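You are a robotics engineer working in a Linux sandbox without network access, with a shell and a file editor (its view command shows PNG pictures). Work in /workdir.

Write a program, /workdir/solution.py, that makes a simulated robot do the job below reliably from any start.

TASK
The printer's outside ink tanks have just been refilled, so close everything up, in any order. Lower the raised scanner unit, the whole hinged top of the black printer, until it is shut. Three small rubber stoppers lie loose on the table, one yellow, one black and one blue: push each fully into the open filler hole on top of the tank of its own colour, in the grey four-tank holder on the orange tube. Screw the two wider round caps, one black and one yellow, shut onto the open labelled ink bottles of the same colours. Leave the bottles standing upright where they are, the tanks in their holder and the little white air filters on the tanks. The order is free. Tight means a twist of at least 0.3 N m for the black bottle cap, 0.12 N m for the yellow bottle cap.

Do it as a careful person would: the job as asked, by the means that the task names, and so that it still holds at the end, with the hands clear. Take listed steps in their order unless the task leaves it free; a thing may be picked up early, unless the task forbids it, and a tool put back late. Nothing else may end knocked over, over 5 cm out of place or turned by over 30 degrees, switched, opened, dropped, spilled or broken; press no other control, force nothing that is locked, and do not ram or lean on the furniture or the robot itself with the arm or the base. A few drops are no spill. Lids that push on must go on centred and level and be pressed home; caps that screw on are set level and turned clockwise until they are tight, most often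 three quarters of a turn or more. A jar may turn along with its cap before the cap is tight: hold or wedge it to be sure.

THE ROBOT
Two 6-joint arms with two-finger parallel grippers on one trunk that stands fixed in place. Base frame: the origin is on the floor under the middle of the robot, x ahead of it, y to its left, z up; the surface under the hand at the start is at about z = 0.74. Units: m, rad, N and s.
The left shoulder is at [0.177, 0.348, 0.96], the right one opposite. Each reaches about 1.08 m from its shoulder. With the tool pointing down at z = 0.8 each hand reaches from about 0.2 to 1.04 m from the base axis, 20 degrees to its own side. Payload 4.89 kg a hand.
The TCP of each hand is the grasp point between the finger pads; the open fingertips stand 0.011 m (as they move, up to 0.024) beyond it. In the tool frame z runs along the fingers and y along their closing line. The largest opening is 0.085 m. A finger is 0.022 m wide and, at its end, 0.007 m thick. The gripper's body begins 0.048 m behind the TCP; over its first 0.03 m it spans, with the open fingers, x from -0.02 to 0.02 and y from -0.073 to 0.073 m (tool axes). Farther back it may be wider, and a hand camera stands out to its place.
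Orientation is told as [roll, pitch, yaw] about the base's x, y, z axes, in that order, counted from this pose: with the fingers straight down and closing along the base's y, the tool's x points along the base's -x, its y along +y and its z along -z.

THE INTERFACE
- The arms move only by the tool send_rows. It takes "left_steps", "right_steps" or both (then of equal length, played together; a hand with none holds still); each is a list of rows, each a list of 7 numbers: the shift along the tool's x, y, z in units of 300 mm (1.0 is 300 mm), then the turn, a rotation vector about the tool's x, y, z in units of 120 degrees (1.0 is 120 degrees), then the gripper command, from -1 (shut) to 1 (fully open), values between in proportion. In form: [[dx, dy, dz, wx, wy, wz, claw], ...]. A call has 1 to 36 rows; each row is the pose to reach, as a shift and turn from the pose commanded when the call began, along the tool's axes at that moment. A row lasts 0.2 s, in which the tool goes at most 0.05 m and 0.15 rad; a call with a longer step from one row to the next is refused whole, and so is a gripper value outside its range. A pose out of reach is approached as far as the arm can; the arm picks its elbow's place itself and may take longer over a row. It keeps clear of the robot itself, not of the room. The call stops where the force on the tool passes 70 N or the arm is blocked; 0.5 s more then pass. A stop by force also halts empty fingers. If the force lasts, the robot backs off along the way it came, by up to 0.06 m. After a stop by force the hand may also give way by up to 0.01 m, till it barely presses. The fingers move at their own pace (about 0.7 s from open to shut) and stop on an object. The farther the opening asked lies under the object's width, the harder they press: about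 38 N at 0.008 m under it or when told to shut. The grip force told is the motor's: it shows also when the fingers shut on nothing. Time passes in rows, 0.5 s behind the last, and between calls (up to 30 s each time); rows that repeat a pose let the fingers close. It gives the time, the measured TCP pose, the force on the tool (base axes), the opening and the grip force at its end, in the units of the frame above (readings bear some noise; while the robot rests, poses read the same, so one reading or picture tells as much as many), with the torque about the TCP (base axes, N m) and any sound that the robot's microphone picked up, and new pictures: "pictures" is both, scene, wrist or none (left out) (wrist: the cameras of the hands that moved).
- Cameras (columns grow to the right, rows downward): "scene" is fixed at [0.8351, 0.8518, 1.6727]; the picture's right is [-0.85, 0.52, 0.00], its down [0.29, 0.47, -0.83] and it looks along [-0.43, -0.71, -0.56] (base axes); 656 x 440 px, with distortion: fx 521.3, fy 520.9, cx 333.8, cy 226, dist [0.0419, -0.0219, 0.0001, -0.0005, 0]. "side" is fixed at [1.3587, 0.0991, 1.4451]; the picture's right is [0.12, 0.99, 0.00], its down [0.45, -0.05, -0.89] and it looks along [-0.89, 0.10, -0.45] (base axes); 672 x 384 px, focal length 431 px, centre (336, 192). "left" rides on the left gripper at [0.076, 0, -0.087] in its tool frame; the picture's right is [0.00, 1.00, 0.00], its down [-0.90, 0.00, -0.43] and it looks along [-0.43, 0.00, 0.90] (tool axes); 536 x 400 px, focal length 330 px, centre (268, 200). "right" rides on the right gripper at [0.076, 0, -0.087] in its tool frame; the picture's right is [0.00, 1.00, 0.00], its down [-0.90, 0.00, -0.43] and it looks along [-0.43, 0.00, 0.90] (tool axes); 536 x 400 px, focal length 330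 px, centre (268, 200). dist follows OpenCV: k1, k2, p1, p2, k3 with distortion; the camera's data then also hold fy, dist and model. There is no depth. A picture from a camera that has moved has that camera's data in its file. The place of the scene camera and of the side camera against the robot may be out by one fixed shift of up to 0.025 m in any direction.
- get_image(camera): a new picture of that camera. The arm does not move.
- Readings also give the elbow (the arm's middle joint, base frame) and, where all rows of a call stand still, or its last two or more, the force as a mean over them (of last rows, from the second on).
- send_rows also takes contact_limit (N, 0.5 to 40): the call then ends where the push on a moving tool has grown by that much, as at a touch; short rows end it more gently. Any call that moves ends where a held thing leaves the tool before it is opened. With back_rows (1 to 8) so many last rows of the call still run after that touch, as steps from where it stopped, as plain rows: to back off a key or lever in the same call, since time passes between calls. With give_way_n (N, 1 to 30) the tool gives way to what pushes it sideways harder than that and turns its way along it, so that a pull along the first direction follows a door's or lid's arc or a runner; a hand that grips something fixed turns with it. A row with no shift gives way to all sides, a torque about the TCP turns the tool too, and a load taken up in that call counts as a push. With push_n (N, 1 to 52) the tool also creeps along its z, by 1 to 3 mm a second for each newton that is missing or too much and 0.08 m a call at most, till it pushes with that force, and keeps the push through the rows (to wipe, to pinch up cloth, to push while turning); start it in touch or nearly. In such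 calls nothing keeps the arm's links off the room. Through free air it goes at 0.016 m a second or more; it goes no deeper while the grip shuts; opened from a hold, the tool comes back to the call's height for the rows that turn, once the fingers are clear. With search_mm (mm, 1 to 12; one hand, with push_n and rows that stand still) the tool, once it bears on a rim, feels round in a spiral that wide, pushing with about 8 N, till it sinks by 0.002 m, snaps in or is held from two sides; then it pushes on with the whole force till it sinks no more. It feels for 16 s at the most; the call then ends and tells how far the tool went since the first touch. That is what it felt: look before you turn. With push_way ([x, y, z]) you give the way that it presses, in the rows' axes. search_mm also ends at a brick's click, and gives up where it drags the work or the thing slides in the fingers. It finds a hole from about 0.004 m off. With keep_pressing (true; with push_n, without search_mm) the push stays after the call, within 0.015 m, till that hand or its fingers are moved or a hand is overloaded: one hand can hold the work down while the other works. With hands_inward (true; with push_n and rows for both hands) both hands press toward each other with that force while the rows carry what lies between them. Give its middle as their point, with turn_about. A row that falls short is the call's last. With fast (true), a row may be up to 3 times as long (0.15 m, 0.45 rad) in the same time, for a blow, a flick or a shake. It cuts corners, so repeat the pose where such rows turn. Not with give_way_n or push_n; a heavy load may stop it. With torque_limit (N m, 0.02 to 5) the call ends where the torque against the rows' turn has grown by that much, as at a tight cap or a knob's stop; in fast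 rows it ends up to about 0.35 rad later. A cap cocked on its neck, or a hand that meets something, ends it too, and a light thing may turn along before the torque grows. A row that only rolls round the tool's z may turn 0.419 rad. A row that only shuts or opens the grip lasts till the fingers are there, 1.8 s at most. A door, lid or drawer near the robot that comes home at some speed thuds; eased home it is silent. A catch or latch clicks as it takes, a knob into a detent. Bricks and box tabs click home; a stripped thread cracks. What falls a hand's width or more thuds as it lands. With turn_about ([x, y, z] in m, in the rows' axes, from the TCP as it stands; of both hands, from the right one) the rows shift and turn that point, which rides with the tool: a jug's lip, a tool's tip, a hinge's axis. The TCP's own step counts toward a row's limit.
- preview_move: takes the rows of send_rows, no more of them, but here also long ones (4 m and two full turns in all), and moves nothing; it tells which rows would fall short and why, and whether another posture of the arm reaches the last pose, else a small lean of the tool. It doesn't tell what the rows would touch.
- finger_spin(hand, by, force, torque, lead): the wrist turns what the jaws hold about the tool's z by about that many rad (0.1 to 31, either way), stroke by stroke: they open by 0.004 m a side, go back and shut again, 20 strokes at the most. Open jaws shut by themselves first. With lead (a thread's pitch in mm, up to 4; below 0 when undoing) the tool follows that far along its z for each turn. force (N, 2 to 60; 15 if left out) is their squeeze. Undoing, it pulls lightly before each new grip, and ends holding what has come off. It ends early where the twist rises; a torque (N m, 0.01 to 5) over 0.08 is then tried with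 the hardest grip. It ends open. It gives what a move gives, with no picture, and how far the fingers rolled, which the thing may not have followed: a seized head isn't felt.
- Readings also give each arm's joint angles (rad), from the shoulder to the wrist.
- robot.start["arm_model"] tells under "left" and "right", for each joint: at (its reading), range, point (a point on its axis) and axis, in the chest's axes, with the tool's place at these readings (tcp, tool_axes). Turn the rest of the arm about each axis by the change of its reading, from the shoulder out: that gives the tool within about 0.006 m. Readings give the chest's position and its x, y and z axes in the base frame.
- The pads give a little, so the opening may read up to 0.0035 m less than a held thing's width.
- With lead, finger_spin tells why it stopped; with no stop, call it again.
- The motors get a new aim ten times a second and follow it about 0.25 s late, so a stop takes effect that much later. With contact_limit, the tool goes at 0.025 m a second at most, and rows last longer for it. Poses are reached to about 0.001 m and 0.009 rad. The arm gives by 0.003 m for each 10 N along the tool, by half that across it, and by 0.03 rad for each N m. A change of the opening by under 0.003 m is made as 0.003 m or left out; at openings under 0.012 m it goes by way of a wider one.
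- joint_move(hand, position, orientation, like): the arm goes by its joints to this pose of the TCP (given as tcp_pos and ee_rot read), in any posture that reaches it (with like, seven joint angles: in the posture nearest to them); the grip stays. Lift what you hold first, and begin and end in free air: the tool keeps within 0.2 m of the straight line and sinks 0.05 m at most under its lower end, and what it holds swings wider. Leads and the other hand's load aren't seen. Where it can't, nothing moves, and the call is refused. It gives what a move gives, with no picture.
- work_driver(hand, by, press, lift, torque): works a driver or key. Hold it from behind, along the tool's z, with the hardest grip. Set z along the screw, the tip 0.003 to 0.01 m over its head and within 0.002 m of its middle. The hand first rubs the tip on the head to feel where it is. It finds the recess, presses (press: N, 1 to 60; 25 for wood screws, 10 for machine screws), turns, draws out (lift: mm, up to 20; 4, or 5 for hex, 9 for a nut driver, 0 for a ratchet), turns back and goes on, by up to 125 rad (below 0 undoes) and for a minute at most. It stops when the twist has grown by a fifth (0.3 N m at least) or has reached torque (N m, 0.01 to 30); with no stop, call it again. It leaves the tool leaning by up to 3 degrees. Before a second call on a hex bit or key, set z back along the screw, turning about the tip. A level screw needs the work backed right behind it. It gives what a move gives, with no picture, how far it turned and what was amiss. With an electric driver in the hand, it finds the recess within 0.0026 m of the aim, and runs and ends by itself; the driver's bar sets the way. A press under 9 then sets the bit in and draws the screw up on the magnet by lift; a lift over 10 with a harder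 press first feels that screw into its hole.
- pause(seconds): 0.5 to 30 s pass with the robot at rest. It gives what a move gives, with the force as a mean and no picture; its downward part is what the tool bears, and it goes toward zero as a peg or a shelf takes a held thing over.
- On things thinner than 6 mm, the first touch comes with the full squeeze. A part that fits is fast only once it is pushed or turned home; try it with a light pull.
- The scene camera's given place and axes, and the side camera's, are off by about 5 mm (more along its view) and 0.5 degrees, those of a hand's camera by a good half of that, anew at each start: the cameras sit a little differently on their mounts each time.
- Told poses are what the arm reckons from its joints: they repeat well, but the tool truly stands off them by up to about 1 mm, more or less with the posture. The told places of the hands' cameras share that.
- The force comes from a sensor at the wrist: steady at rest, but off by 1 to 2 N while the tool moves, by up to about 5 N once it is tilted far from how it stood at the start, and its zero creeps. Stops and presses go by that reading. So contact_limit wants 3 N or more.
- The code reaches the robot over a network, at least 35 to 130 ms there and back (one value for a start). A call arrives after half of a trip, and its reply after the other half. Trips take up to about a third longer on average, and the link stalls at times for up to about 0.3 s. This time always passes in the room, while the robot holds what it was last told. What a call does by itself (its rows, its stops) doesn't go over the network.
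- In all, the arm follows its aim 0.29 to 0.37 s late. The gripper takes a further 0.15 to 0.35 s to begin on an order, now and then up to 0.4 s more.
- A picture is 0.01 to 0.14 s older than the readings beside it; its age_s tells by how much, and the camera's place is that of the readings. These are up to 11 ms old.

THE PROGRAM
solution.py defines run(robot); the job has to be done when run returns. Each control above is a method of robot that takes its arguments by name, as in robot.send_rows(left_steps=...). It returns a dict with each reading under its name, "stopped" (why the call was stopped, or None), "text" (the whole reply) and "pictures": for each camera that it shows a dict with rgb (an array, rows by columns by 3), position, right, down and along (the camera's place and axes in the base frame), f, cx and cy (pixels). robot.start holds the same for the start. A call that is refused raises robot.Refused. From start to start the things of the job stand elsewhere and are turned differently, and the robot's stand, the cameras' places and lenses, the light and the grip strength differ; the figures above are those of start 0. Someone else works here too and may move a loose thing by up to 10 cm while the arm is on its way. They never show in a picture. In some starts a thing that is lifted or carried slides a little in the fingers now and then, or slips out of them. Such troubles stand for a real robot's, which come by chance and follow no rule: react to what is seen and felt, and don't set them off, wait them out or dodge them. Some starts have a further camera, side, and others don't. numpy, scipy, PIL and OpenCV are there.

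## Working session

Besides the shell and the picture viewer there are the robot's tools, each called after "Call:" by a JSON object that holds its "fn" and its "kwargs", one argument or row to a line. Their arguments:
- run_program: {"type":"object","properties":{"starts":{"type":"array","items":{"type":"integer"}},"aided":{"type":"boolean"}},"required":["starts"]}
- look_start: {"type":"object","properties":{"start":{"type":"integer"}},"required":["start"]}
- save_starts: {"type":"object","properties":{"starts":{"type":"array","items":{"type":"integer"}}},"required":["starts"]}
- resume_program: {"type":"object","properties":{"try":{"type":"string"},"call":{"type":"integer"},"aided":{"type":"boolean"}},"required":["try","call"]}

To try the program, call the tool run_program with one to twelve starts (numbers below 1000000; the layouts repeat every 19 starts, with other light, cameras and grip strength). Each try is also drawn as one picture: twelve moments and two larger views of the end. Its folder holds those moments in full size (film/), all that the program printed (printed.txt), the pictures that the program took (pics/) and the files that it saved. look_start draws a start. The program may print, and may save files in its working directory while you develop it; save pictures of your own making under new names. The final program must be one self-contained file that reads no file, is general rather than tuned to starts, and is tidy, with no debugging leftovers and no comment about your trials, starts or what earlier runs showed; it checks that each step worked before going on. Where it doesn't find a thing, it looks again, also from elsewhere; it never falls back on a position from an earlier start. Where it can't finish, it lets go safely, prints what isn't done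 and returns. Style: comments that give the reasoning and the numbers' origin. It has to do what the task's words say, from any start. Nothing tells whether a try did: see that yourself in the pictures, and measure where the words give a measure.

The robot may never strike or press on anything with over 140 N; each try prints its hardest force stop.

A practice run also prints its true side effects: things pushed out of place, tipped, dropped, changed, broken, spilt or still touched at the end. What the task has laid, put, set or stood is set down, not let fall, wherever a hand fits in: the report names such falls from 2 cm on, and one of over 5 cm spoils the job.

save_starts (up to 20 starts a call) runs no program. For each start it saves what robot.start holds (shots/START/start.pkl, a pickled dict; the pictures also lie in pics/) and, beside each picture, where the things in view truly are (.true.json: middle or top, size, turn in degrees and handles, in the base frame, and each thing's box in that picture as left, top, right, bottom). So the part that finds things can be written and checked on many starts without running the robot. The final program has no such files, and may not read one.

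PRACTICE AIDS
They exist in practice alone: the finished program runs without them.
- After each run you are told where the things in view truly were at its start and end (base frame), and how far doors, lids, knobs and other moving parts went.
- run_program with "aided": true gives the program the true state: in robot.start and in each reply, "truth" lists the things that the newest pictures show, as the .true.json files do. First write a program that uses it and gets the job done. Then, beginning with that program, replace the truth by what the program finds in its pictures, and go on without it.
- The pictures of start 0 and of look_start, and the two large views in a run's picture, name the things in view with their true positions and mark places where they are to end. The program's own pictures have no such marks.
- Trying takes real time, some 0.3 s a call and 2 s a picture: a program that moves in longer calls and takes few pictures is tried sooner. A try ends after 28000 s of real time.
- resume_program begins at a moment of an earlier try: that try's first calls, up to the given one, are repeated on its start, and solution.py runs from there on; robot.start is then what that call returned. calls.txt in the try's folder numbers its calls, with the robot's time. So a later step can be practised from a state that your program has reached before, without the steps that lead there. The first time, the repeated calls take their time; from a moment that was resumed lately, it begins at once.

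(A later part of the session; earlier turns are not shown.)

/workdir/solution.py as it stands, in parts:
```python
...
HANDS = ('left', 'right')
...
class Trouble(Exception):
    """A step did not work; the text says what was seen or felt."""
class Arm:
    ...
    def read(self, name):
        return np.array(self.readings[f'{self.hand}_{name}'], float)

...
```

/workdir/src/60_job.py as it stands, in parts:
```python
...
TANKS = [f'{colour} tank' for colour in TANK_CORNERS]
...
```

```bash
    tint = cv2.GaussianBlur(view.tint(colour), (0, 0), 0.7)
    images = (tint, cv2.GaussianBlur(view.tint('any'), (0, 0), 0.7), view.clear, view.rgb.mean(2))
    found = []
    # Shadows tint the table too, so several thresholds are tried.
    for level in ((0.35, 0.5, 0.65) if colour == 'black' else (0.17, 0.3, 0.45)):
        for contour in cv2.findContours((tint > level).astype(np.uint8), cv2.RETR_LIST, cv2.CHAIN_APPROX_NONE)[0]:
            if len(contour) < 12 or cv2.contourArea(contour, oriented=True) > 0:   # a speck or a hole
                continue
            points = contour[:, 0].astype(float)
            middle = view.on_level(points.mean(0), HALF_UP)
            if view.pixel_size(middle) <= 0 or any(np.linalg.norm(middle[:2] - place) < 0.006 for place, _ in found):
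                continue
            widths = np.ptp(view.on_level(points, HALF_UP)[:, :2] @ COMPASS.T, axis=0)
            if not (0.008 < widths.min() < 0.03 and widths.max() < 0.045):
                continue
            # Each point is then moved to where the thing gives way to the table fastest, which a soft
            # shadow does not shift.
            points = ndimage.gaussian_filter1d(points, 1.5, axis=0, mode='wrap')
            along = np.roll(points, -1, 0) - np.roll(points, 1, 0)
            normals = along[:, ::-1] * [-1, 1] / (np.linalg.norm(along, axis=1, keepdims=True) + 1e-9)
            steps = np.arange(-4, 5.1, 0.25)
            across = (points[:, None] + normals[:, None] * steps[:, None]).astype(np.float32)
            hue, solid, seen, bright = (cv2.remap(image, across[..., 0], across[..., 1], cv2.INTER_CUBIC) for image in images)
            fall = np.maximum(solid[:, :-6] - solid[:, 6:], 1e-3) ** 4
            points += normals * ((fall * steps[3:-3]).sum(1) / fall.sum(1))[:, None]
            on_table = (hue[:, -1] < 0.5 * np.median(hue[:, 4])) & (bright[:, -1] > 0.3) & (seen[:, -1] > 0.5)
            if on_table.mean() > 0.75:
                found.append((view.on_level((points.min(0) + points.max(0)) / 2, HALF_UP)[:2], points))
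    return found


def outline_near(view, colour, place, within):
    """The outline of the thing of this colour that lies nearest to a place, or None."""
    near = [(np.linalg.norm(seen - place), outline) for seen, outline in blobs(view, colour)]
    distance, outline = min(near, key=lambda pair: pair[0], default=(np.inf, None))
    return outline if distance < within else None


def outline_misses(view, outline, shape, place, rotation):
    """How far (m) each point of an outline lies outside the silhouette of a shape in this pose."""
    reach = outline @ COMPASS.T
    misses = [(reach - (view.project(place + part @ rotation.T) @ COMPASS.T).max(0)).max(1) for part in shape]
    return np.min(misses, 0) * view.pixel_size(place)


def loose_things(views, colour):
    """The stoppers and caps of a colour in these views, the best seen first: (kind, place)."""
    sightings = [(place, np.ptp(view.on_level(outline, HALF_UP)[:, :2] @ COMPASS.T, axis=0).min())
                 for view in views for place, outline in blobs(view, colour)]
    things = []
    while sightings:
        # Two cameras can disagree by 14 mm; the stoppers are 18 mm wide and the caps 24.
        group = [s for s in sightings if np.linalg.norm(s[0] - sightings[0][0]) < 0.014]
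        sightings = [s for s in sightings if np.linalg.norm(s[0] - sightings[0][0]) >= 0.014]
        width = np.median([s[1] for s in group])
        if 0.0125 < width < 0.028:
            things.append((len(group), 'stopper' if width < 0.02 else 'cap', np.mean([s[0] for s in group], 0)))
    return [thing[1:] for thing in sorted(things, key=lambda thing: -thing[0])]


def ring_means(view, colour, grid, outer, inner=-1):
    """For each grid point the mean tint between two radii round it; nan where the view hides most of that."""
    step = grid[1, 0, 0] - grid[0, 0, 0]
    span = np.arange(-int(outer / step), int(outer / step) + 1) * step
    radii = np.hypot(*np.meshgrid(span, span))
    kernel = ((radii <= outer) & (radii > inner)).astype(np.float32)
    seen = view.sample(view.clear, grid)
    total, share = (cv2.filter2D(image, -1, kernel / kernel.sum())
                    for image in (seen * view.sample(np.clip(view.tint(colour), 0, 1), grid), seen))
    return np.where(share > 0.7, total / np.maximum(share, 0.1), np.nan)


def over_views(maps):
    """The mean of maps that have gaps, with half a vote for 0, so that one view alone counts for less."""
    return np.nansum(maps, 0) / (np.isfinite(maps).sum(0) + 0.5)


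def edge_votes(view, grid, radius, squareness=2.0, angle=0.0):
    """For each grid point, how well the picture's edges run along a level outline round it (1 at best).
    Only their direction counts, since the clear plastic makes them faint and their contrast changes sides.
    The outline is a circle or, with a squareness over 2, a rounded square."""
    step, size = grid[1, 0, 0] - grid[0, 0, 0], len(grid)
    pad = int(1.3 * radius / step) + 8
    wide = level_grid(grid[..., :2].mean((0, 1)), (size // 2 + pad) * step, step, grid[0, 0, 2])
    image = cv2.GaussianBlur(np.sqrt(view.sample(view.rgb, wide)), (0, 0), 0.0005 / step)
    slope = (np.gradient(image, axis=0) + 1j * np.gradient(image, axis=1)) * 0.001 / step
    # Squaring doubles the angle, so opposite slopes agree; 0.03 per mm is about the pictures' grain.
    field = (slope ** 2).sum(2) / ((np.abs(slope) ** 2).sum(2) + 0.03 ** 2) * view.sample(view.clear, wide)
    ways = circle(1, 0, 72)[:, :2]
    rim = ways * radius / (np.abs(ways) ** squareness).sum(1, keepdims=True) ** (1 / squareness)
    rim, normals = (p @ [1, 1j] * np.exp(1j * angle) for p in (rim, np.sign(rim) * np.abs(rim) ** (squareness - 1)))
    votes = np.zeros((size, size))
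    for point, normal in zip(rim / step, normals / np.abs(normals)):
        i, j = pad + round(point.real), pad + round(point.imag)
        votes += (field[i:i + size, j:j + size] / normal ** 2).real
    return votes / len(rim)


def best_of(grid, votes):
    """The highest vote, and its place as the middle of the top of its peak."""
    peak = np.unravel_index(votes.argmax(), votes.shape)
    weights = np.maximum(votes - 0.9 * votes[peak], 0) * (np.linalg.norm(grid - grid[peak], axis=2) < 0.002) + 1e-12
    return votes[peak], np.tensordot(weights, grid[..., :2], 2) / weights.sum()


def tank_corner(colour, angle):
    """The way from the holder's middle to a tank's, when the holder is turned by this angle."""
    return turn(angle * UP)[:2, :2] @ TANK_CORNERS[colour] * TANK_SPACING / 2


def find_holder(views):
    """Where all four inks stand in their square: (score, the holder's middle, its turn)."""
    grid = level_grid((0.55, 0), (0.35, 0.7), 0.002, TABLE + TANK_INK)
    maps = {colour: over_views([ring_means(view, colour, grid, 0.012) for view in views]) for colour in TANK_CORNERS}
    best = (0, None, 0)
    for angle in np.radians(np.arange(-180, 180, 6)):
        product = 1
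        for colour, inks in maps.items():
            shift = tank_corner(colour, angle) / 0.002
            product = product * cv2.warpAffine(inks, np.c_[np.eye(2), -shift[::-1]], grid.shape[1::-1])
        i = np.unravel_index(product.argmax(), product.shape)
        if product[i] > best[0]:
            best = (product[i], grid[i][:2], angle)
    return best[0] ** 0.25, best[1], best[2]


def find_hole(views, colour, near, angle, within):
    """A tank's filler hole from close views: (score, place). Three outlines vote: the hole's rim,
    the filter's disc, which stands toward the holder's middle, and the tank's shoulder."""
    inward = -tank_corner(colour, angle) * 0.0106 / (TANK_SPACING / 2)
    outlines = ((0.4, 0, 0.080, 0.0076, 2.6), (0.35, inward, 0.088, 0.0058, 2.0), (0.25, 0, 0.070, 0.0196, 2.6))
    votes = sum(weight * edge_votes(view, level_grid(near + shift, within, 0.0003, TABLE + height), radius, squareness, angle)
                for view in views for weight, shift, height, radius, squareness in outlines)
    return best_of(level_grid(near, within, 0.0003, 0), votes / len(views))


def find_neck(views, near, within, step=0.0003):
    """A bottle's axis by the coloured ring at the foot of its clear neck: (score, place)."""
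    grid = level_grid(near, within, step, TABLE + 0.1065)
    return best_of(grid, np.mean([0.7 * edge_votes(view, grid, 0.0118) + 0.3 * edge_votes(view, grid, 0.009) for view in views], 0))


def bottle_places(views, colour):
    """Likely places of a bottle, best first: a round ink surface with a neck over it and pale table all around."""
    grid = level_grid((0.5, 0), (0.35, 0.7), 0.002, TABLE + BOTTLE_INK)
    ink = over_views([ring_means(view, colour, grid, 0.017) for view in views])
    around = over_views([ring_means(view, 'pale', grid, 0.055, 0.03) for view in views])
    score = ink * np.clip(around / 0.55, 0, 1) ** 2
    found = []
    for i, j in np.argwhere((score == ndimage.maximum_filter(score, 21)) & (score > 0.3)):
        place = grid[i, j, :2]
        # Each view looks for the neck by itself, since they differ by more than the ring is thick.
        necks = [find_neck([view], place, 0.012, 0.001)[0] for view in views
                 if view.sample(view.clear, level_grid(place, 0.012, 0.004, TABLE + 0.1065)).min() > 0.5]
        if necks and np.mean(necks) > 0.3:
            found.append((score[i, j] * np.mean(necks), place))
    return [place for _, place in sorted(found, key=lambda pair: -pair[0])]


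def bare_spots(views):
    """Places in front of the robot with nothing but pale table for 3 cm around."""
    grid = level_grid((0.42, 0), (0.16, 0.3), 0.002, TABLE)
    pale = np.fmax.reduce([ring_means(view, 'pale', grid, 0.03) for view in views])
    return grid[::5, ::5, :2][pale[::5, ::5] > 0.97]


def white_words(view):
    """Pixel middles and widths of the small white patches that lie level on a dark ground."""
    light = cv2.morphologyEx(view.rgb.min(2), cv2.MORPH_CLOSE, np.ones((1, 5)))   # joins the letters
    light = cv2.morphologyEx(light, cv2.MORPH_OPEN, np.ones((3, 9)))              # drops glints on edges
    ground = cv2.morphologyEx(light, cv2.MORPH_OPEN, np.ones((13, 13)))
    peak = cv2.dilate(light, np.ones((9, 21)))
    mask = (light > (ground + peak) / 2) & (peak > 2 * ground + 0.2 * np.percentile(light, 99))
    _, _, boxes, middles = cv2.connectedComponentsWithStats(mask.astype(np.uint8))
    return [(middle, width) for (_, _, width, height, _), middle in zip(boxes[1:], middles[1:]) if 2.5 * height < width < 60]


def find_name_plate(views):
    """Where two views agree on the maker's name on the raised scanner unit's front, or None."""
    found = []
    for a, b in itertools.combinations(views, 2):
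        for (pixel_a, width_a), (pixel_b, width_b) in itertools.product(white_words(a), white_words(b)):
            rays = [view.on_level(pixel, 0.0) - view.position for view, pixel in ((a, pixel_a), (b, pixel_b))]
            reach = np.linalg.lstsq(np.c_[rays[0], -rays[1]], b.position - a.position, rcond=None)[0]
            on_a, on_b = a.position + reach[0] * rays[0], b.position + reach[1] * rays[1]
            widths = np.array([width_a * a.pixel_size(on_a), width_b * b.pixel_size(on_b)])
            error = max(np.linalg.norm(on_a - on_b), np.abs(widths - NAME_WIDTH).max())
            if error < 0.007 and 0.22 < on_a[2] - TABLE < 0.42:
                found.append((error, (on_a + on_b) / 2))
    return min(found, key=lambda pair: pair[0], default=(0, None))[1]


class Camera:
    """A hand's camera. It sits a few millimetres off its told place, which is too much for these small
    parts, so it learns how it sits from each loose thing that it sees from several sides."""

    def __init__(self, arm):
        self.arm = arm
        self.mount = np.zeros(6)
        self.certainty = np.diag([1 / 0.003] * 3 + [1 / 0.006] * 3)   # from the errors that the interface names
        self.trained = False

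    def look(self):
        arm = self.arm
        return View(arm.robot.get_image(camera=arm.hand)['pictures'][arm.hand], arm.place, arm.tool, arm.opening, self.mount)

    def fit(self, sightings, kind, place, angle=None):
        """Fit a thing standing on the table to its outlines: (mean miss, place, angle of its tab).
        Without a given angle the mount is fitted too, and kept if the outlines agree."""
        def outlines(x):
            point = at(x[6:8], TABLE)
            for view, outline in sightings:
                view.remount(x[:6])
                # The last unknown is how many pixels the blur adds to an outline.
                yield outline_misses(view, outline, SHAPES[kind], point, turn(x[8] * UP)) - x[9] * view.pixel_size(point)

        def misses(x):
            # Weighted so that each outline, whatever its length, tells the place to 0.4 mm.
            return np.concatenate([part / (0.0004 * np.sqrt(len(part) / 2)) for part in outlines(x)]
                                  + [self.certainty @ (x[:6] - self.mount), [x[9] / 0.5, x[8] / 100]])

        x = np.r_[self.mount, place, angle or 0, 0]
        scale = np.array([1e-3] * 8 + [0.1, 0.1])
        if angle is not None:
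            x[6:8] = least_squares(lambda p: misses(np.r_[x[:6], p, x[8:]]), place, x_scale=1e-3).x
        else:
            angles = np.radians(np.arange(-180, 180, 10))
            for round_ in range(3):
                if round_:
                    x[8] = angles[np.argmin([(misses(np.r_[x[:8], a, x[9]]) ** 2).sum() for a in angles])]
                result = least_squares(misses, x, x_scale=scale, max_nfev=12)
                x = result.x
        miss = max(np.abs(part).mean() for part in outlines(x))
        if angle is None and miss < 0.0009:
            spread = np.linalg.inv(result.jac.T @ result.jac)[:6, :6]
            self.mount, self.certainty = x[:6], np.linalg.cholesky(np.linalg.inv(spread)).T
            self.trained = True
        return miss, x[6:8], x[8]
E
cat > src/60_job.py <<'E'


class Job:
    """The steps of the job. Each raises Trouble if a check fails, and can be begun again after recover()."""

    def __init__(self, robot):
        readings = dict(robot.start)
        self.arms = [Arm(robot, hand, readings) for hand in HANDS]
        self.left = self.arms[0]
        self.cameras = {arm: Camera(arm) for arm in self.arms}
        self.desk = Desk(self.arms)
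        self.loose = {'black stopper', 'yellow stopper', 'cyan stopper', 'black cap', 'yellow cap'}
        self.loads = {}      # arm -> (the name of what it carries, the TCP's height over its foot, opening to let go)
        self.mistaken = []   # (name, place) of what looked right from afar but not from near
        self.surveys = 0
        self.surveyed = False

    # ---- looking

    def survey(self):
        """Find everything from high up. Each further survey looks from other places."""
        desk, views = self.desk, []
        x, inner, outer = ((0.33, 0.13, 0.40), (0.40, 0.02, 0.28), (0.36, 0.20, 0.52))[self.surveys % 3]
        self.surveys += 1
        for arm in self.arms:
            desk.park(desk.other(arm))
            for y in (inner, outer):
                desk.travel(arm, [x, y * np.sign(arm.chain.points[0, 1]), TABLE + 0.5], tool_axes(0), WIDE)
                views.append(self.cameras[arm].look())
        score, holder, angle = find_holder(views)
        if score < 0.35:
            raise Trouble('the tanks are not to be seen')
        places = {f'{colour} tank': holder + tank_corner(colour, angle) for colour in TANK_CORNERS}

        def choose(name, candidates, spacing):
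            for place in candidates:
                if (0.2 < place[0] < holder[0] + 0.07
                        and all(np.linalg.norm(place - known) > spacing for known in places.values())
                        and not any(name == wrong and np.linalg.norm(place - there) < 0.015 for wrong, there in self.mistaken)):
                    return {name: place}
            return {}

        for colour in TWIST:
            places.update(choose(f'{colour} bottle', bottle_places(views, colour), 0.035))
        for colour in ('black', 'yellow', 'cyan'):
            things = loose_things(views, colour)
            for name in sorted(name for name in self.loose if name.startswith(colour)):
                places.update(choose(name, [place for kind, place in things if name.endswith(kind)], 0.015))
        desk.places, desk.rough, desk.holder, desk.holder_turn = places, set(places), holder, angle
        desk.bare = bare_spots(views)
        if not all(f'{colour} bottle' in places for colour in TWIST):
            raise Trouble('a bottle is not to be seen')   # it would not be safe to reach down then
        self.surveyed = True

    def place_of(self, name):
        if name not in self.desk.places:
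            raise Trouble(f'the {name} is not to be seen')
        return self.desk.places[name]

    def look_round(self, arm, target, height, ahead=0.0, without=()):
        """Views of a point from three sides, in which what is left of the camera's error cancels.
        With `ahead` the tool stands back by that much, for a more slanting view."""
        desk, views = self.desk, []
        way = target - arm.chain.points[0]
        yaws = np.arctan2(way[1], way[0]) + np.array([-2.1, 0, 2.1])
        if arm.joints[5] < 0:   # begin on the side that the wrist is turned to already
            yaws = yaws[::-1]
        for nominal in yaws:
            options = [(nominal + more, ahead * share) for share in (1, 0.6) for more in (0, -0.3, 0.3, -0.6, 0.6)]
            poses = [(at(target - back * heading(yaw), height), tool_axes(yaw)) for yaw, back in options]
            for (place, tool), gap in zip(poses, desk.gaps(arm, poses, WIDE)):
                if gap > 0.004 and desk.in_sight(place + tool @ LENS, target, without):
                    desk.travel(arm, place, tool, WIDE)
                    views.append(self.cameras[arm].look())
                    break
        return views

    def measure_loose(self, arm, name):
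        """Find a stopper's or cap's exact place; returns the direction in which a stopper's tab stands."""
        (colour, kind), camera, place = name.split(), self.cameras[arm], self.place_of(name)
        views = []
        if kind == 'cap' or not camera.trained:
            views += self.look_round(arm, at(place, HALF_UP), LOOK)
        if kind == 'stopper' or len(views) < 3:
            views += self.look_round(arm, at(place, HALF_UP), LOOK, ahead=0.07)   # only so does the tab stand out
        sightings = [(view, outline_near(view, colour, place, 0.02)) for view in views]
        sightings = [(view, outline) for view, outline in sightings if outline is not None]
        if len(sightings) < 2:
            raise Trouble(f'the {name} is not where it was seen')
        miss, found, angle = camera.fit(sightings, kind, place)
        if miss > 0.0009:
            raise Trouble(f'what was taken for the {name} has another shape')
        self.desk.places[name] = found
        self.desk.rough.discard(name)
        return angle

    def measure_tanks(self):
        desk = self.desk
        views = self.look_round(self.left, at(desk.holder, TABLE + 0.1), TABLE + 0.2, without=TANKS)
        if len(views) < 2:
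            raise Trouble('there is no room to look at the tanks')
        for within in (0.012, 0.004):   # the second pass has the holder's turn from the first
            found = {colour: find_hole(views, colour, desk.places[f'{colour} tank'], desk.holder_turn, within) for colour in TANK_CORNERS}
            if np.median([score for score, _ in found.values()]) < 0.35:
                raise Trouble('the tanks are not where they were seen')
            desk.holder = np.mean([place for _, place in found.values()], 0)
            desk.holder_turn = np.angle(sum(complex(*(place - desk.holder)) / complex(*TANK_CORNERS[colour])
                                            for colour, (_, place) in found.items()))
            desk.places.update({f'{colour} tank': place for colour, (_, place) in found.items()})
        desk.rough -= set(TANKS)

    def measure_bottle(self, arm, name):
        place = self.place_of(name)
        views = self.look_round(arm, at(place, TABLE + 0.11), TABLE + 0.22, without=[name])
        score, found = find_neck(views, place, 0.015) if views else (0, None)
        if score < 0.35:
            raise Trouble(f'the {name} is not where it was seen')
        self.desk.places[name] = found
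        self.desk.rough.discard(name)

    # ---- picking up and setting down

    def first_fit(self, arm, name, poses, opening, need=0.004):
        """The index of the first of these grasps that has room, or None. Before it gives up it takes a
        close look at the tall neighbours, as they were given a wide berth so far."""
        desk = self.desk
        while True:
            fitting = np.flatnonzero(desk.room_above(arm, poses, opening, [name]) > need)
            near = [other for other in desk.rough if other.split()[1] in ('bottle', 'tank')
                    and np.linalg.norm(desk.places[other] - desk.places[name]) < 0.14]
            if len(fitting) or not near:
                return fitting[0] if len(fitting) else None
            if near[0] in TANKS:
                desk.park(self.arms[1])
                self.measure_tanks()
                if arm is not self.left:
                    desk.park(self.left)
            else:
                self.measure_bottle(arm, near[0])

    def pick(self, arm, name, angle, pose, opening, width):
        """Take a measured thing with this grasp, and lift it over the bottles."""
        desk, (colour, kind), (grasp, tool) = self.desk, name.split(), pose
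        # A last look from just above: somebody may have moved it while the arm was on its way.
        desk.travel(arm, at(grasp, TABLE + 0.115), tool, opening, [name])
        view = self.cameras[arm].look()
        outline = outline_near(view, colour, desk.places[name], 0.006)
        if outline is None:
            raise Trouble(f'the {name} is no longer where it was')
        miss, place, _ = self.cameras[arm].fit([(view, outline)], kind, desk.places[name], angle)
        if miss > 0.0012 or np.linalg.norm(place - desk.places[name]) > 0.003:
            raise Trouble(f'the {name} has been moved')
        arm.steer(grasp + 0.022 * UP)
        if arm.steer(grasp, contact_limit=7):
            raise Trouble(f'the fingers met something over the {name}')
        self.loads[arm] = (name, grasp[2] - TABLE, opening)
        if abs(arm.grip(0) - width) > 0.002:
            del self.loads[arm]
            arm.grip(opening)
            raise Trouble(f'the fingers did not get hold of the {name}')
        del desk.places[name]
        arm.lift(CARRY)
        self.check_load(arm, width)

    def check_load(self, arm, width):
        if abs(arm.opening - width) > 0.002:
            raise Trouble(f'the {self.loads[arm][0]} has slipped')

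    def set_down(self, arm):
        """Put what the arm carries on a bare spot, lowering it until the table bears it."""
        desk, (name, height, opening) = self.desk, self.loads[arm]
        arm.lift(CARRY)
        lean = np.arcsin(arm.aim_tool[2, 0] * -1)
        poses = [(at(spot, TABLE + height), tool_axes(0, lean)) for spot in desk.free_spots()[:200:5]]
        fitting = np.flatnonzero(desk.room_above(arm, poses, opening, []) > 0.01) if poses else []
        if not len(fitting):
            raise Trouble(f'there is no place to put the {name} down')
        spot, tool = poses[fitting[0]]
        desk.travel(arm, at(spot, CARRY), tool)
        arm.steer(spot + 0.025 * UP)
        arm.lower(spot[2] - 0.004, 6)
        arm.grip(opening)
        del self.loads[arm]
        desk.places[name] = spot[:2]
        desk.rough.add(name)
        arm.lift(CARRY)

    def move_aside(self, name, measured_by, angle):
        """Take a thing from a tight corner to open table, with whatever yaw, lean and arm fit in there."""
        height, opening, width = ((CAP_GRIP, CAP_OPEN, CAP_WIDTH) if name.endswith('cap')
                                  else (FLANGE_GRIP, FLANGE_OPEN, FLANGE_WIDTH))
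        options = [(yaw, lean) for lean in (0, -0.2, 0.2, -0.35, 0.35) for yaw in YAWS]
        for arm in (measured_by, self.desk.other(measured_by)):
            self.desk.park(self.desk.other(arm))
            if arm is not measured_by:
                angle = self.measure_loose(arm, name)
            # A leaning fingertip's corner hangs lower by half the finger's width times the sine.
            poses = [(at(self.desk.places[name], TABLE + height + 0.011 * abs(np.sin(lean))), tool_axes(yaw, lean))
                     for yaw, lean in options]
            choice = self.first_fit(arm, name, poses, opening, need=0.002)
            if choice is not None:
                self.pick(arm, name, angle, poses[choice], opening, width)
                self.set_down(arm)
                return
        raise Trouble(f'there is no room for the fingers at the {name}')

    # ---- the steps

    def plug(self, colour):
        """Push a stopper into its tank. It is held by its tab: by the thin flange it would tilt."""
        desk, arm, name = self.desk, self.left, f'{colour} stopper'
        for last in (False, True):
            desk.park(self.arms[1])
            angle = self.measure_loose(arm, name)
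            self.measure_tanks()
            hole = desk.places[f'{colour} tank']
            # The tab is to end up pointing away from the filter, which leaves the fingers most room.
            corner = tank_corner(colour, desk.holder_turn)
            outward = np.arctan2(corner[1], corner[0])
            sides = sorted((np.pi / 2, -np.pi / 2), key=lambda side: -np.cos(outward + side))
            ends = [(at(hole, TABLE + TAB_GRIP + STOPPER_RISE) + TAB_OFFSET * heading(outward), tool_axes(outward + side))
                    for side in sides]
            usable = np.flatnonzero(desk.room_above(arm, ends, TAB_OPEN, TANKS) > 0.002)
            if not len(usable):
                raise Trouble(f'there is no room over the {colour} tank')
            grasps = [(at(desk.places[name], TABLE + TAB_GRIP) + TAB_OFFSET * heading(angle), tool_axes(angle + sides[i]))
                      for i in usable]
            choice = self.first_fit(arm, name, grasps, TAB_OPEN)
            if choice is not None:
                break
            if last:
                raise Trouble(f'there is no room for the fingers at the {name}')
            self.move_aside(name, arm, angle)
        self.pick(arm, name, angle, grasps[choice], TAB_OPEN, TAB_WIDTH)
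        seat, tool = ends[usable[choice]]
        desk.travel(arm, at(seat, CARRY), tool)
        self.check_load(arm, TAB_WIDTH)
        score, seen = find_hole([self.cameras[arm].look()], colour, hole, desk.holder_turn, 0.008)
        if score < 0.3 or np.linalg.norm(seen - hole) > 0.004:
            raise Trouble('the tanks have been moved')
        arm.steer(seat + 0.016 * UP)
        arm.steer(seat + 0.012 * UP)
        self.check_load(arm, TAB_WIDTH)
        arm.lower(seat[2] - 0.01, 8)
        touched = arm.lower(seat[2] - 0.012, 22)
        if not touched or arm.place[2] > seat[2] + 0.0035:
            raise Trouble(f'the {name} does not go into its hole')
        # The fingers open by 2 mm a side only, as the filter stands right behind one of them.
        arm.move(arm.aim_place + 0.001 * UP, opening=0.0078)
        del self.loads[arm]
        self.loose.remove(name)
        arm.steer(seat + 0.018 * UP)
        self.press_home(colour, seat, tool)

    def press_home(self, colour, seat, tool):
        """Press on the tab with shut fingertips, which also tells how high the stopper stands."""
        arm = self.left
        arm.grip(0)
        touched = arm.lower(seat[2] - 0.002, 25)
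        height = arm.place[2] - seat[2]
        arm.lift(CARRY)
        if not touched:
            self.loose.add(f'{colour} stopper')
            raise Trouble(f'the {colour} stopper is not in its tank')
        if height > 0.0085:
            raise Trouble(f'the {colour} stopper stands too high')

    def cap(self, colour):
        desk, bottle = self.desk, f'{colour} bottle'
        place = self.place_of(bottle)
        holds = {arm: desk.choose_hold(arm, bottle) for arm in self.arms}
        # Of two equal ways, the arm on the bottle's side is to turn the cap.
        holder = max(self.arms, key=lambda arm: holds[arm][0] + 0.004 * ((arm is self.left) == (place[1] < -0.1)))
        screwer = desk.other(holder)
        if f'{colour} cap' in self.loose:
            self.start_cap(screwer, colour, holds[holder][4])
        else:
            desk.park(holder)
            self.measure_bottle(screwer, bottle)
        self.tighten(screwer, colour)

    def start_cap(self, arm, colour, middle):
        """Set a cap level on its bottle and give it a first stroke, so that the thread holds it."""
        desk, name, bottle = self.desk, f'{colour} cap', f'{colour} bottle'
        for last in (False, True):
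            desk.park(desk.other(arm))
            self.measure_loose(arm, name)
            self.measure_bottle(arm, bottle)
            grasps = [(at(desk.places[name], TABLE + CAP_GRIP), tool_axes(yaw)) for yaw in YAWS]
            choice = self.first_fit(arm, name, grasps, CAP_OPEN)
            if choice is not None:
                break
            if last:
                raise Trouble(f'there is no room for the fingers at the {name}')
            self.move_aside(name, arm, 0.0)
        self.pick(arm, name, 0.0, grasps[choice], CAP_OPEN, CAP_WIDTH)
        seat, yaw = at(desk.places[bottle], TABLE + CAP_GRIP + CAP_RISE + 0.0035), middle + STROKE / 2
        # From 3 cm beyond the bottle the camera sees the neck's ring past the cap.
        desk.travel(arm, at(seat, CARRY) + 0.03 * heading(yaw), tool_axes(yaw))
        self.check_load(arm, CAP_WIDTH)
        score, seen = find_neck([self.cameras[arm].look()], seat[:2], 0.008)
        if score < 0.3 or np.linalg.norm(seen - seat[:2]) > 0.004:
            raise Trouble(f'the {bottle} has been moved')
        arm.steer(seat + 0.025 * UP)
        arm.steer(seat + 0.016 * UP)
        self.check_load(arm, CAP_WIDTH)
        touched = arm.lower(seat[2] - 0.008, 6)
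        # Off the middle it would rest on the neck's rim, 9 mm higher, and turning would drag the bottle round.
        if not touched or arm.place[2] > seat[2] + 0.005:
            raise Trouble(f'the {name} does not go on its bottle')
        arm.move(rest=2, push_n=6)
        arm.move(tool=turn(-STROKE * UP) @ arm.aim_tool, push_n=6)
        arm.grip(CAP_OPEN)
        del self.loads[arm]
        self.loose.remove(name)
        arm.aim_place, arm.aim_tool = arm.place, arm.tool   # the tool sinks a little as the push ends
        arm.lift(CARRY)

    def tighten(self, screwer, colour):
        """Screw a started cap home while the other hand keeps the bottle from turning along."""
        desk, holder, bottle = self.desk, self.desk.other(screwer), f'{colour} bottle'
        _, gap, grasp, tool, middle = desk.choose_hold(holder, bottle)
        if gap < 0.002:
            raise Trouble(f'there is no room to hold the {bottle}')
        stand_off = at(grasp, grasp[2] + 0.012) - 0.05 * np.cross(tool[:, 1], UP)
        seat, begin = at(desk.places[bottle], TABLE + CAP_GRIP + CAP_RISE), tool_axes(middle + STROKE / 2)
        desk.park(screwer)
        desk.travel(holder, stand_off, tool, BOTTLE_OPEN)
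        try:
            if holder.steer(grasp, contact_limit=8):
                raise Trouble(f'the fingers met something at the {bottle}')
            holder.grip(BOTTLE_WIDTH + 0.009)   # the last bit is then slow, and the bottle is not knocked
            if abs(holder.grip(0) - BOTTLE_WIDTH) > 0.005:
                raise Trouble(f'the fingers did not get hold of the {bottle}')
            desk.travel(screwer, seat + 0.025 * UP, begin, CAP_OPEN, [bottle])
            if screwer.steer(seat, contact_limit=8):
                raise Trouble(f'the fingers met something over the {colour} cap')
            self.screw(screwer, colour, begin)
        finally:
            if screwer.place[2] < CARRY:
                screwer.grip(CAP_OPEN)
                screwer.lift(TABLE + 0.26)
            holder.grip(BOTTLE_OPEN)
            holder.move(stand_off, shift=0.025)
        desk.park(screwer)
        desk.park(holder)

    def screw(self, arm, colour, begin):
        """Turn clockwise, stroke by stroke, until the twist that is read at rest is the one wanted."""
        turned = STROKE
        while turned < 4 * np.pi:
            if abs(arm.grip(0) - CAP_WIDTH) > 0.002:
                self.loose.add(f'{colour} cap')
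                raise Trouble(f'the {colour} cap is not on its bottle')
            arm.move(rest=3)
            zero = arm.torque[2]
            # Slowly, since a stop comes 0.3 s late and the seat is stiff (1.4 N m per rad for the black cap).
            arm.follow([(arm.aim_place, turn(-angle * UP) @ begin) for angle in np.linspace(0, STROKE, 29)[1:]], torque_limit=0.06)
            while True:
                arm.move(rest=3)
                stroke, twist = -turn_of(arm.tool @ begin.T)[2], arm.torque[2] - zero
                if twist >= TWIST[colour]:
                    if turned + stroke < np.pi:
                        raise Trouble(f'the {colour} cap binds before it is down')
                    return
                if stroke > STROKE - 0.05 + 0.5 * (twist > 0.05):
                    break
                arm.move(tool=turn(-0.04 * UP) @ arm.aim_tool)
            turned += stroke
            arm.grip(CAP_OPEN)
            arm.follow(arm.sweep((arm.aim_place, arm.aim_tool), (arm.aim_place, begin)))
        raise Trouble(f'the {colour} cap does not get tight')

    def shut_scanner(self):
        """Press the scanner unit down along its hinge's arc with shut fingertips."""
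        desk, arm, tool = self.desk, self.left, tool_axes(0, 0.6)
        desk.park(self.arms[1])
        views, plate = [], None
        for x, y in ((0.47, 0.12), (0.47, 0.38), (0.42, 0.25), (0.42, 0.5), (0.42, 0.0)):
            desk.travel(arm, [x, y, TABLE + 0.59], tool, WIDE)
            views.append(self.cameras[arm].look())
            plate = find_name_plate(views)
            if plate is not None:
                break
        else:
            raise Trouble('the raised scanner unit is not to be seen')
        rise = plate[2] - HINGE_HEIGHT
        hinge = np.array([plate[0] + np.sqrt(PLATE_RADIUS ** 2 - rise ** 2), plate[1], HINGE_HEIGHT])
        raised = np.arcsin(rise / PLATE_RADIUS) - PLATE_ANGLE

        def over_lid(angle):
            return hinge + turn([0, angle, 0]) @ [-0.29, 0, 0.06] - 0.024 * tool[:, 2]

        start = over_lid(raised + 0.12)
        try:
            if arm.move(at(start, TABLE + 0.59), opening=0) or arm.move(start + 0.02 * UP):
                raise Trouble('the hand did not get over the scanner unit')
            arc = [(over_lid(angle), tool) for angle in np.linspace(raised + 0.12, -0.06, 30)]
            touched = arm.follow(arc, contact_limit=12)
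            miss = arm.place[2] - over_lid(0)[2]
            if not touched or abs(miss) > 0.008:
                raise Trouble(f'the scanner unit does not bear the hand where it would when shut ({miss:+.3f} m)')
        finally:
            arm.move(at(arm.aim_place, TABLE + 0.55))
            arm.move([0.45, arm.aim_place[1], TABLE + 0.55])

    def recover(self):
        """Get both hands empty and out of the way; what has moved or fallen is then looked for afresh."""
        self.surveyed = False
        for arm in self.arms:
            if arm in self.loads and arm.opening > 0.0015:
                self.set_down(arm)
            self.loads.pop(arm, None)
            arm.lift(CARRY)


LENS = np.array([0.076, 0.0, -0.087])
TANKS = [f'{colour} tank' for colour in TANK_CORNERS]
YAWS = np.radians(sorted(range(-165, 181, 15), key=abs))
HINGE_HEIGHT = TABLE + 0.146
PLATE_RADIUS = 0.329
PLATE_ANGLE = 0.11


def run(robot):
    job = Job(robot)
    steps = {'the blue stopper': lambda: job.plug('cyan'),
             'the black stopper': lambda: job.plug('black'),
             'the yellow stopper': lambda: job.plug('yellow'),
             'the black cap': lambda: job.cap('black'),
             'the yellow cap': lambda: job.cap('yellow'),
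             'the scanner unit': job.shut_scanner}
    for _ in range(4):
        for what, step in list(steps.items()):
            try:
                if not job.surveyed:
                    job.survey()
                step()
                del steps[what]
            except (Trouble, robot.Refused) as trouble:
                print(f'{what}: {trouble}')
                try:
                    job.recover()
                except (Trouble, robot.Refused) as trouble:
                    print(f'while letting go: {trouble}')
    for arm in job.arms:
        try:
            job.desk.park(arm)
        except (Trouble, robot.Refused) as trouble:
            print(f'while clearing the hands: {trouble}')
    print('Not done: ' + ', '.join(steps) if steps else 'All done.')
E
cat > dev/v2.py <<'E'
exec(open('/workdir/dev/vis.py').read())
for k in RUNS:
    m=meta(k); c=m['c']; V=[view(k,t) for t in ('s0','s2','s3','s1')]; t0=time.time()
    s,p,a=find_holder(V); print(k,'tanks %.2f'%s,((p-c)*1000).round(),np.degrees(a).round(),'bare',len(bare_spots(V)))
    for col in ('black','yellow'):
        print('   bottle',col,[((p-m['T'][col+' ink bottle'][:2])*1000).round().astype(int).tolist() for p in bottle_places(V,col)[:5] if np.linalg.norm(p-c)>0.055],end='')
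    print()
    for col in ('black','yellow','cyan'): print('   ',col,[(kd[0],((p-c)*1000).round().astype(int).tolist()) for kd,p in loose_things(V,col) if 0.2<p[0]<c[0]+0.07])
print(time.time()-t0)
E
python dev/v2.py
```

```text
1 tanks 0.62 [-2. -6.] 0.0 bare 1675
   bottle black [[-3, -1], [299, 267]]   bottle yellow [[3, -6]]
    black [('c', [-201, -203]), ('s', [-142, -83]), ('s', [69, 209]), ('s', [45, -293]), ('s', [-198, -33]), ('s', [-41, -21]), ('s', [19, 31]), ('c', [-209, 884])]
    yellow [('s', [-161, 46]), ('c', [-220, 175]), ('s', [62, 360]), ('s', [-98, 882])]
    cyan [('s', [-201, -24]), ('s', [68, 251]), ('s', [64, 277]), ('c', [-172, 890])]
4 tanks 0.59 [0. 0.] 0.0 bare 1619
   bottle black [[0, -4], [88, -226], [238, 736], [164, 16]]   bottle yellow [[0, -1]]
    black [('s', [-142, -80]), ('c', [-201, -203]), ('s', [-72, 21]), ('s', [65, 244]), ('s', [67, 225]), ('s', [20, 36]), ('s', [68, 211]), ('s', [12, 550])]
    yellow [('s', [-161, 49]), ('c', [-221, 180]), ('s', [62, 372]), ('s', [63, 352]), ('s', [63, 338])]
    cyan [('s', [-202, -20]), ('s', [65, 287]), ('s', [66, 268]), ('s', [66, 253])]
6 tanks 0.64 [-2.  0.] 0.0 bare 1333
   bottle black [[0, -1], [156, 161]]   bottle yellow [[-3, 1]]
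    black [('s', [-142, -79]), ('c', [-202, -199]), ('s', [-36, -288]), ('s', [17, -33]), ('s', [-40, 24]), ('s', [68, 223]), ('c', [-214, 892])]
    yellow [('s', [-162, 52]), ('c', [-222, 182]), ('s', [68, 369]), ('s', [-103, 890]), ('s', [-251, 49])]
    cyan [('s', [-202, -19]), ('s', [68, 259]), ('s', [70, 283]), ('c', [-177, 898])]
8 tanks 0.69 [-2. -4.] 0.0 bare 1606
   bottle black [[-2, -3]]   bottle yellow [[-2, -2]]
    black [('s', [-142, -83]), ('c', [-202, -202]), ('s', [65, 235]), ('s', [57, -282]), ('s', [-62, 6]), ('s', [-221, 169]), ('s', [66, 217])]
    yellow [('s', [-163, 48]), ('c', [-222, 178]), ('s', [61, 350]), ('s', [-129, -1])]
    cyan [('s', [-203, -22]), ('s', [64, 277]), ('s', [64, 259])]
9 tanks 0.60 [-4.  2.] 0.0 bare 1420
   bottle black [[-3, 7], [289, 179]]   bottle yellow [[-1, -2]]
    black [('s', [-143, -76]), ('c', [-202, -196]), ('s', [15, 36]), ('s', [18, -490]), ('s', [69, 219]), ('c', [-213, 885])]
    yellow [('s', [-162, 53]), ('c', [-221, 181]), ('s', [65, 338]), ('c', [-37, 17]), ('s', [65, 371]), ('s', [28, 553]), ('s', [-102, 883])]
    cyan [('s', [-203, -16]), ('s', [66, 287]), ('s', [67, 261]), ('c', [-176, 892])]
12 tanks 0.58 [-0. -2.] 0.0 bare 1098
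   bottle black [[3, -2]]   bottle yellow [[-4, 0]]
    black [('s', [-141, -79]), ('c', [-200, -199]), ('s', [8, 41]), ('s', [66, 225]), ('c', [-221, 890])]
    yellow [('s', [-162, 51]), ('c', [-223, 181]), ('s', [62, 344]), ('s', [-31, 11]), ('s', [-82, 407]), ('s', [27, 559]), ('s', [-110, 888])]
    cyan [('s', [-201, -19]), ('s', [65, 260]), ('c', [-185, 896])]
13 tanks 0.63 [ 2. -2.] 0.0 bare 1256
   bottle black [[4, -1], [260, 871], [310, 55]]   bottle yellow [[4, -1]]
    black [('s', [-138, -80]), ('c', [-195, -201]), ('s', [19, 38]), ('s', [53, -292]), ('s', [70, 222]), ('s', [-118, -214]), ('c', [-212, 884])]
    yellow [('s', [-157, 50]), ('c', [-217, 179]), ('s', [67, 341]), ('s', [68, 361]), ('s', [-102, 883]), ('s', [-98, 29])]
    cyan [('s', [-197, -21]), ('c', [-176, 891])]
16 tanks 0.57 [ 2. -2.] 0.0 bare 1103
   bottle black [[0, 2], [128, 882]]   bottle yellow [[0, 2]]
    black [('s', [-140, -77]), ('c', [-200, -198]), ('s', [-144, 95]), ('s', [-118, -211]), ('c', [-214, 892]), ('s', [19, 38])]
    yellow [('s', [-160, 53]), ('c', [-220, 182]), ('s', [-32, 18]), ('s', [33, 560]), ('s', [-103, 891]), ('s', [-144, 109])]
    cyan [('s', [-201, -17]), ('c', [14, 563]), ('c', [-177, 899])]
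17 tanks 0.62 [-4.  2.] 0.0 bare 1641
   bottle black [[-3, 2]]   bottle yellow [[-2, 3]]
    black [('s', [-144, -76]), ('c', [-203, -197]), ('s', [64, 224]), ('s', [55, -276]), ('s', [48, 47]), ('s', [63, 246]), ('s', [-79, 24]), ('s', [14, 45])]
    yellow [('s', [-163, 54]), ('s', [60, 348]), ('c', [-220, 183]), ('s', [-42, 11])]
    cyan [('s', [-203, -16]), ('s', [63, 266]), ('s', [62, 289])]
18 tanks 0.63 [0. 0.] 0.0 bare 1547
   bottle black [[0, -3]]   bottle yellow [[1, 3]]
    black [('s', [-141, -81]), ('c', [-201, -201]), ('s', [67, 231]), ('s', [14, 548]), ('c', [50, -294]), ('c', [-38, 16]), ('s', [-37, -26]), ('s', [22, 37]), ('s', [-102, -158]), ('s', [70, 211])]
    yellow [('s', [-160, 50]), ('c', [-219, 181]), ('s', [64, 358]), ('s', [-38, 8]), ('c', [38, 695]), ('s', [66, 338]), ('s', [-97, 894])]
    cyan [('s', [-201, -21]), ('s', [66, 273]), ('c', [42, 589]), ('s', [68, 254])]
1.3657331466674805
```

```bash
cd /workdir; python - <<'E'
s=open('src/60_job.py').read()
s=s.replace("0.2 < place[0] < holder[0] + 0.07","0.2 < place[0] < holder[0] + 0.04 and abs(place[1]) < 0.65")
open('src/60_job.py','w').write(s)
E
cat > dev/hook.py <<'E'


import pickle, traceback, time, sys
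np.set_printoptions(precision=4,suppress=True,linewidth=220)
TN={'cyan stopper':'cyan tank stopper','yellow stopper':'yellow tank stopper','black stopper':'black tank stopper','black cap':'black bottle cap','yellow cap':'yellow bottle cap',
 'black bottle':'black ink bottle','yellow bottle':'yellow ink bottle','cyan tank':'cyan ink tank','yellow tank':'yellow ink tank','black tank':'black ink tank','magenta tank':'magenta ink tank'}
class G: T={}; n=0; calls=0; job=None; log=open('log.txt','w'); views=[]
def P(*a): print('%6.1f #%d'%(G.job.left.readings['clock'],G.calls),*a,file=G.log,flush=True)
def mm(v): return (np.asarray(v)*1000).round(1).tolist()
def err(name):
    t=G.T.get(TN[name]); p=G.job.desk.places.get(name)
    return (name,None if p is None else p.round(4).tolist(),'err',mm(p-t['centre'][:2]) if t and p is not None else '')
def wrap(owner,name,after,before=None):
    f=owner[name] if isinstance(owner,dict) else getattr(owner,name)
    def g(*a,**k):
        if before: before(*a,**k)
        r=f(*a,**k)
        if after: after(r,*a,**k)
        return r
    if isinstance(owner,dict): owner[name]=g
    else: setattr(owner,name,g)
def setjob(r,s,robot):
    G.job=s
    for t in robot.start.get('truth',[]): G.T[t['name']]=t
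    def pic(o,camera):
        G.calls+=1
        for t in o.get('truth',[]):
            old=G.T.get(t['name'])
            if old and np.linalg.norm(np.subtract(old['centre'],t['centre']))>0.004: P('   (true)',t['name'],t['centre'],'tilt',t.get('tilt'),t.get('foot_top_z'))
            G.T[t['name']]=t
        a=s.arms[HANDS.index(camera)]; G.n+=1
        pickle.dump(dict(pic={k:(cv2.imencode('.png',v)[1] if k=='rgb' else v) for k,v in o['pictures'][camera].items()},st={k:v for k,v in a.readings.items() if k not in('pictures','arm_model')},truth=o.get('truth'),mount=s.cameras[a].mount),open('x_%03d.pkl'%G.calls,'wb'))
        for arm,(name,*_) in s.loads.items():
            t=[t for t in o.get('truth',[]) if t['name']==TN[name]]
            if t: P('   in hand',name,mm(arm.tool.T@(t[0]['centre']-arm.place)),'tilt',t[0].get('tilt'))
    wrap(robot,'get_image',pic)
    def sent(o,**k): G.calls+=1
    wrap(robot,'send_rows',sent)
wrap(Job,'__init__',setjob)
wrap(Job,'survey',lambda r,s:P('survey',{n:(err(n)[3] or err(n)[1]) for n in s.desk.places if 'tank' not in n or 'cyan' in n},round(s.desk.holder_turn,3)))
wrap(Job,'measure_loose',lambda r,s,a,n:P('measured',a.hand,*err(n),'tab %.0f'%np.degrees(r),'mount',mm(s.cameras[a].mount)))
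wrap(Job,'measure_tanks',lambda r,s:P('tanks',[err(n)[3] or err(n)[1] for n in TANKS],'turn %.3f'%s.desk.holder_turn,G.holes[-4:]))
wrap(Job,'measure_bottle',lambda r,s,a,n:P('bottle',a.hand,*err(n)))
wrap(Camera,'fit',lambda r,s,si,k,p,a=None:P('  fit',len(si),'miss %.2f'%(r[0]*1000),'shift',mm(r[1]-p)))
G.holes=[]
def hole(r,v,c,near,*a):
    G.holes.append(round(float(r[0]),2))
    if len(v)==1: P('  hole %.2f'%r[0],mm(r[1]-near))
wrap(globals(),'find_hole',hole)
wrap(globals(),'find_neck',lambda r,v,near,w,step=0:step or P('  neck',len(v),'%.2f'%r[0],mm(r[1]-near)))
wrap(globals(),'find_name_plate',lambda r,v:P('  plate',r))
for n in ('plug','cap','shut_scanner','move_aside','set_down','recover','tighten','pick'): wrap(Job,n,None,lambda s,*a,n=n:P(n.upper(),*[getattr(x,'hand',x) for x in a if isinstance(x,(str,Arm))]))
def followed(r,a,poses,opening=None,**k):
    heard=[l for l in a.readings['text'].split('\n') if 'heard' in l]
    if k or r or heard: P('    ',a.hand[0],k,a.place,'yaw %.2f'%a.read('ee_rot')[2],'F',a.force,'Tz',a.torque[2],'op',a.opening,(r or '')[:60],*heard)
    elif sys._getframe(3).f_code.co_name=='screw' and len(poses)>3 and a.opening<0.03: P('       yaw %.2f Tz %.2f'%(a.read('ee_rot')[2],a.torque[2]),a.force)
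wrap(Arm,'follow',followed)
wrap(Arm,'grip',lambda r,a,o:P('     grip',a.hand[0],o,'->',r,a.place,a.force))
def trouble(s,*a): P('TROUBLE',*a)
Trouble.__init__=trouble
_run=run
def run(robot):
    t=time.time()
    try: _run(robot)
    except Exception: traceback.print_exc(file=G.log); G.log.flush(); print(traceback.format_exc()[-600:])
    P('end; real %.0f s, cpu %.0f s, %d pictures'%(time.time()-t,time.process_time(),G.n))
E
cat > build.sh <<'E'
#!/bin/bash
cd /workdir; cat src/*.py > solution.py; [ "$1" = dev ] && cat dev/hook.py >> solution.py; python -m py_compile solution.py && wc -l solution.py
E
chmod +x build.sh; ./build.sh dev
```

```text
1240 solution.py
```

Call:
{"fn": "run_program", "kwargs": {
  "starts": [0],
  "aided": true
}}

```text
start 0: the program ran to its end; ended at 541 s after 330 calls; force stops 0; side effects: none; picture: runs/016_start0/film.png
truly, at the start (base frame, m): scanner unit middle [0.954, 0.239, 0.987], turned to 31.3 degrees (shut 0.0, open 50.0); cyan tank stopper middle [0.33, -0.05, 0.748], turned -90.0 degrees; cyan ink tank middle [0.552, -0.052, 0.782], turned -90.0 degrees; yellow tank stopper middle [0.37, 0.02, 0.748], turned -90.0 degrees; yellow ink tank middle [0.508, -0.008, 0.782], turned -90.0 degrees; black tank stopper middle [0.39, -0.11, 0.748], turned -90.0 degrees; black ink tank middle [0.507, -0.052, 0.782], turned -90.0 degrees; black ink bottle middle [0.435, -0.183, 0.801], turned -84.0 degrees; yellow ink bottle middle [0.431, 0.138, 0.801], turned -127.0 degrees; spray bottle trigger middle [0.555, 0.587, 0.965], turned to -0.0 degrees (shut 0.0, open 20.0)
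truly, at the end (base frame, m): scanner unit middle [0.919, 0.239, 0.91], turned to 0.2 degrees (shut 0.0, open 50.0); cyan tank stopper middle [0.33, -0.05, 0.748], turned -90.0 degrees; cyan ink tank middle [0.552, -0.052, 0.782], turned -90.0 degrees; yellow tank stopper middle [0.37, 0.02, 0.748], turned -90.0 degrees; yellow ink tank middle [0.508, -0.008, 0.782], turned -90.0 degrees; black tank stopper middle [0.39, -0.11, 0.748], turned -90.0 degrees; black ink tank middle [0.507, -0.052, 0.782], turned -90.0 degrees; black ink bottle middle [0.435, -0.183, 0.801], turned -84.0 degrees; yellow ink bottle middle [0.432, 0.141, 0.801], turned -138.0 degrees; spray bottle trigger middle [0.555, 0.587, 0.965], turned to -0.0 degrees (shut 0.0, open 20.0)
truly, parts that move: scanner unit turns from 0 (shut) to 50 (open) degrees: 31.3 at the start, 0.1 to 31.3 on the way, 0.2 at the end; spray bottle trigger turns from 0 (shut) to 20 (open) degrees: -0 at the start, -0 to -0 on the way, -0 at the end; start key slides from 0 (shut) to 1 (open) mm: -0 at the start, -0 to -0 on the way, -0 at the end; document lid turns from 0 (shut) to 100 (open) degrees: -0 at the start, -0 to -0 on the way, -0 at the end; minus key slides from 0 (shut) to 1 (open) mm: -0 at the start, -0 to -0 on the way, -0 at the end; copy key slides from 0 (shut) to 1 (open) mm: -0 at the start, -0 to -0 on the way, -0 at the end; plus key slides from 0 (shut) to 1 (open) mm: -0 at the start, -0 to -0 on the way, -0 at the end; test key slides from 0 (shut) to 1 (open) mm: -0 at the start, -0 to -0 on the way, -0 at the end
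the blue stopper: the left hand has no free way to [ 0.328 -0.052  0.9  ]
the black stopper: the left hand did not get to [ 0.458 -0.109  0.9  ]: None
the yellow stopper: the left hand has no free way to [0.368 0.019 0.9  ]
the black cap: what was taken for the black cap has another shape
the yellow cap: the left hand has no free way to [0.309 0.15  0.9  ]
the blue stopper: the left hand has no free way to [ 0.328 -0.051  0.9  ]
the black stopper: the left hand did not get to [ 0.458 -0.11   0.9  ]: None
the yellow stopper: the left hand has no free way to [0.368 0.019 0.9  ]
the black cap: what was taken for the black cap has another shape
the yellow cap: the left hand did not get to [0.383 0.112 0.817]: None
the blue stopper: the left hand has no free way to [ 0.328 -0.049  0.9  ]
the black stopper: the left hand did not get to [ 0.458 -0.108  0.9  ]: None
the yellow stopper: the left hand has no free way to [0.367 0.021 0.9  ]
the black cap: what was taken for the black cap has another shape
the yellow cap: the left hand has no free way to [0.43 0.14 0.96]
the blue stopper: the left hand has no free way to [ 0.328 -0.05   0.9  ]
the black stopper: the left hand did not get to [ 0.458 -0.108  0.9  ]: None
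the yellow stopper: the left hand has no free way to [0.368 0.021 0.9  ]
the black cap: what was taken for the black cap has another shape
the yellow cap: the left hand has no free way to [0.43  0.142 0.96 ]
Not done: the blue stopper, the black stopper, the yellow stopper, the black cap, the yellow cap
```

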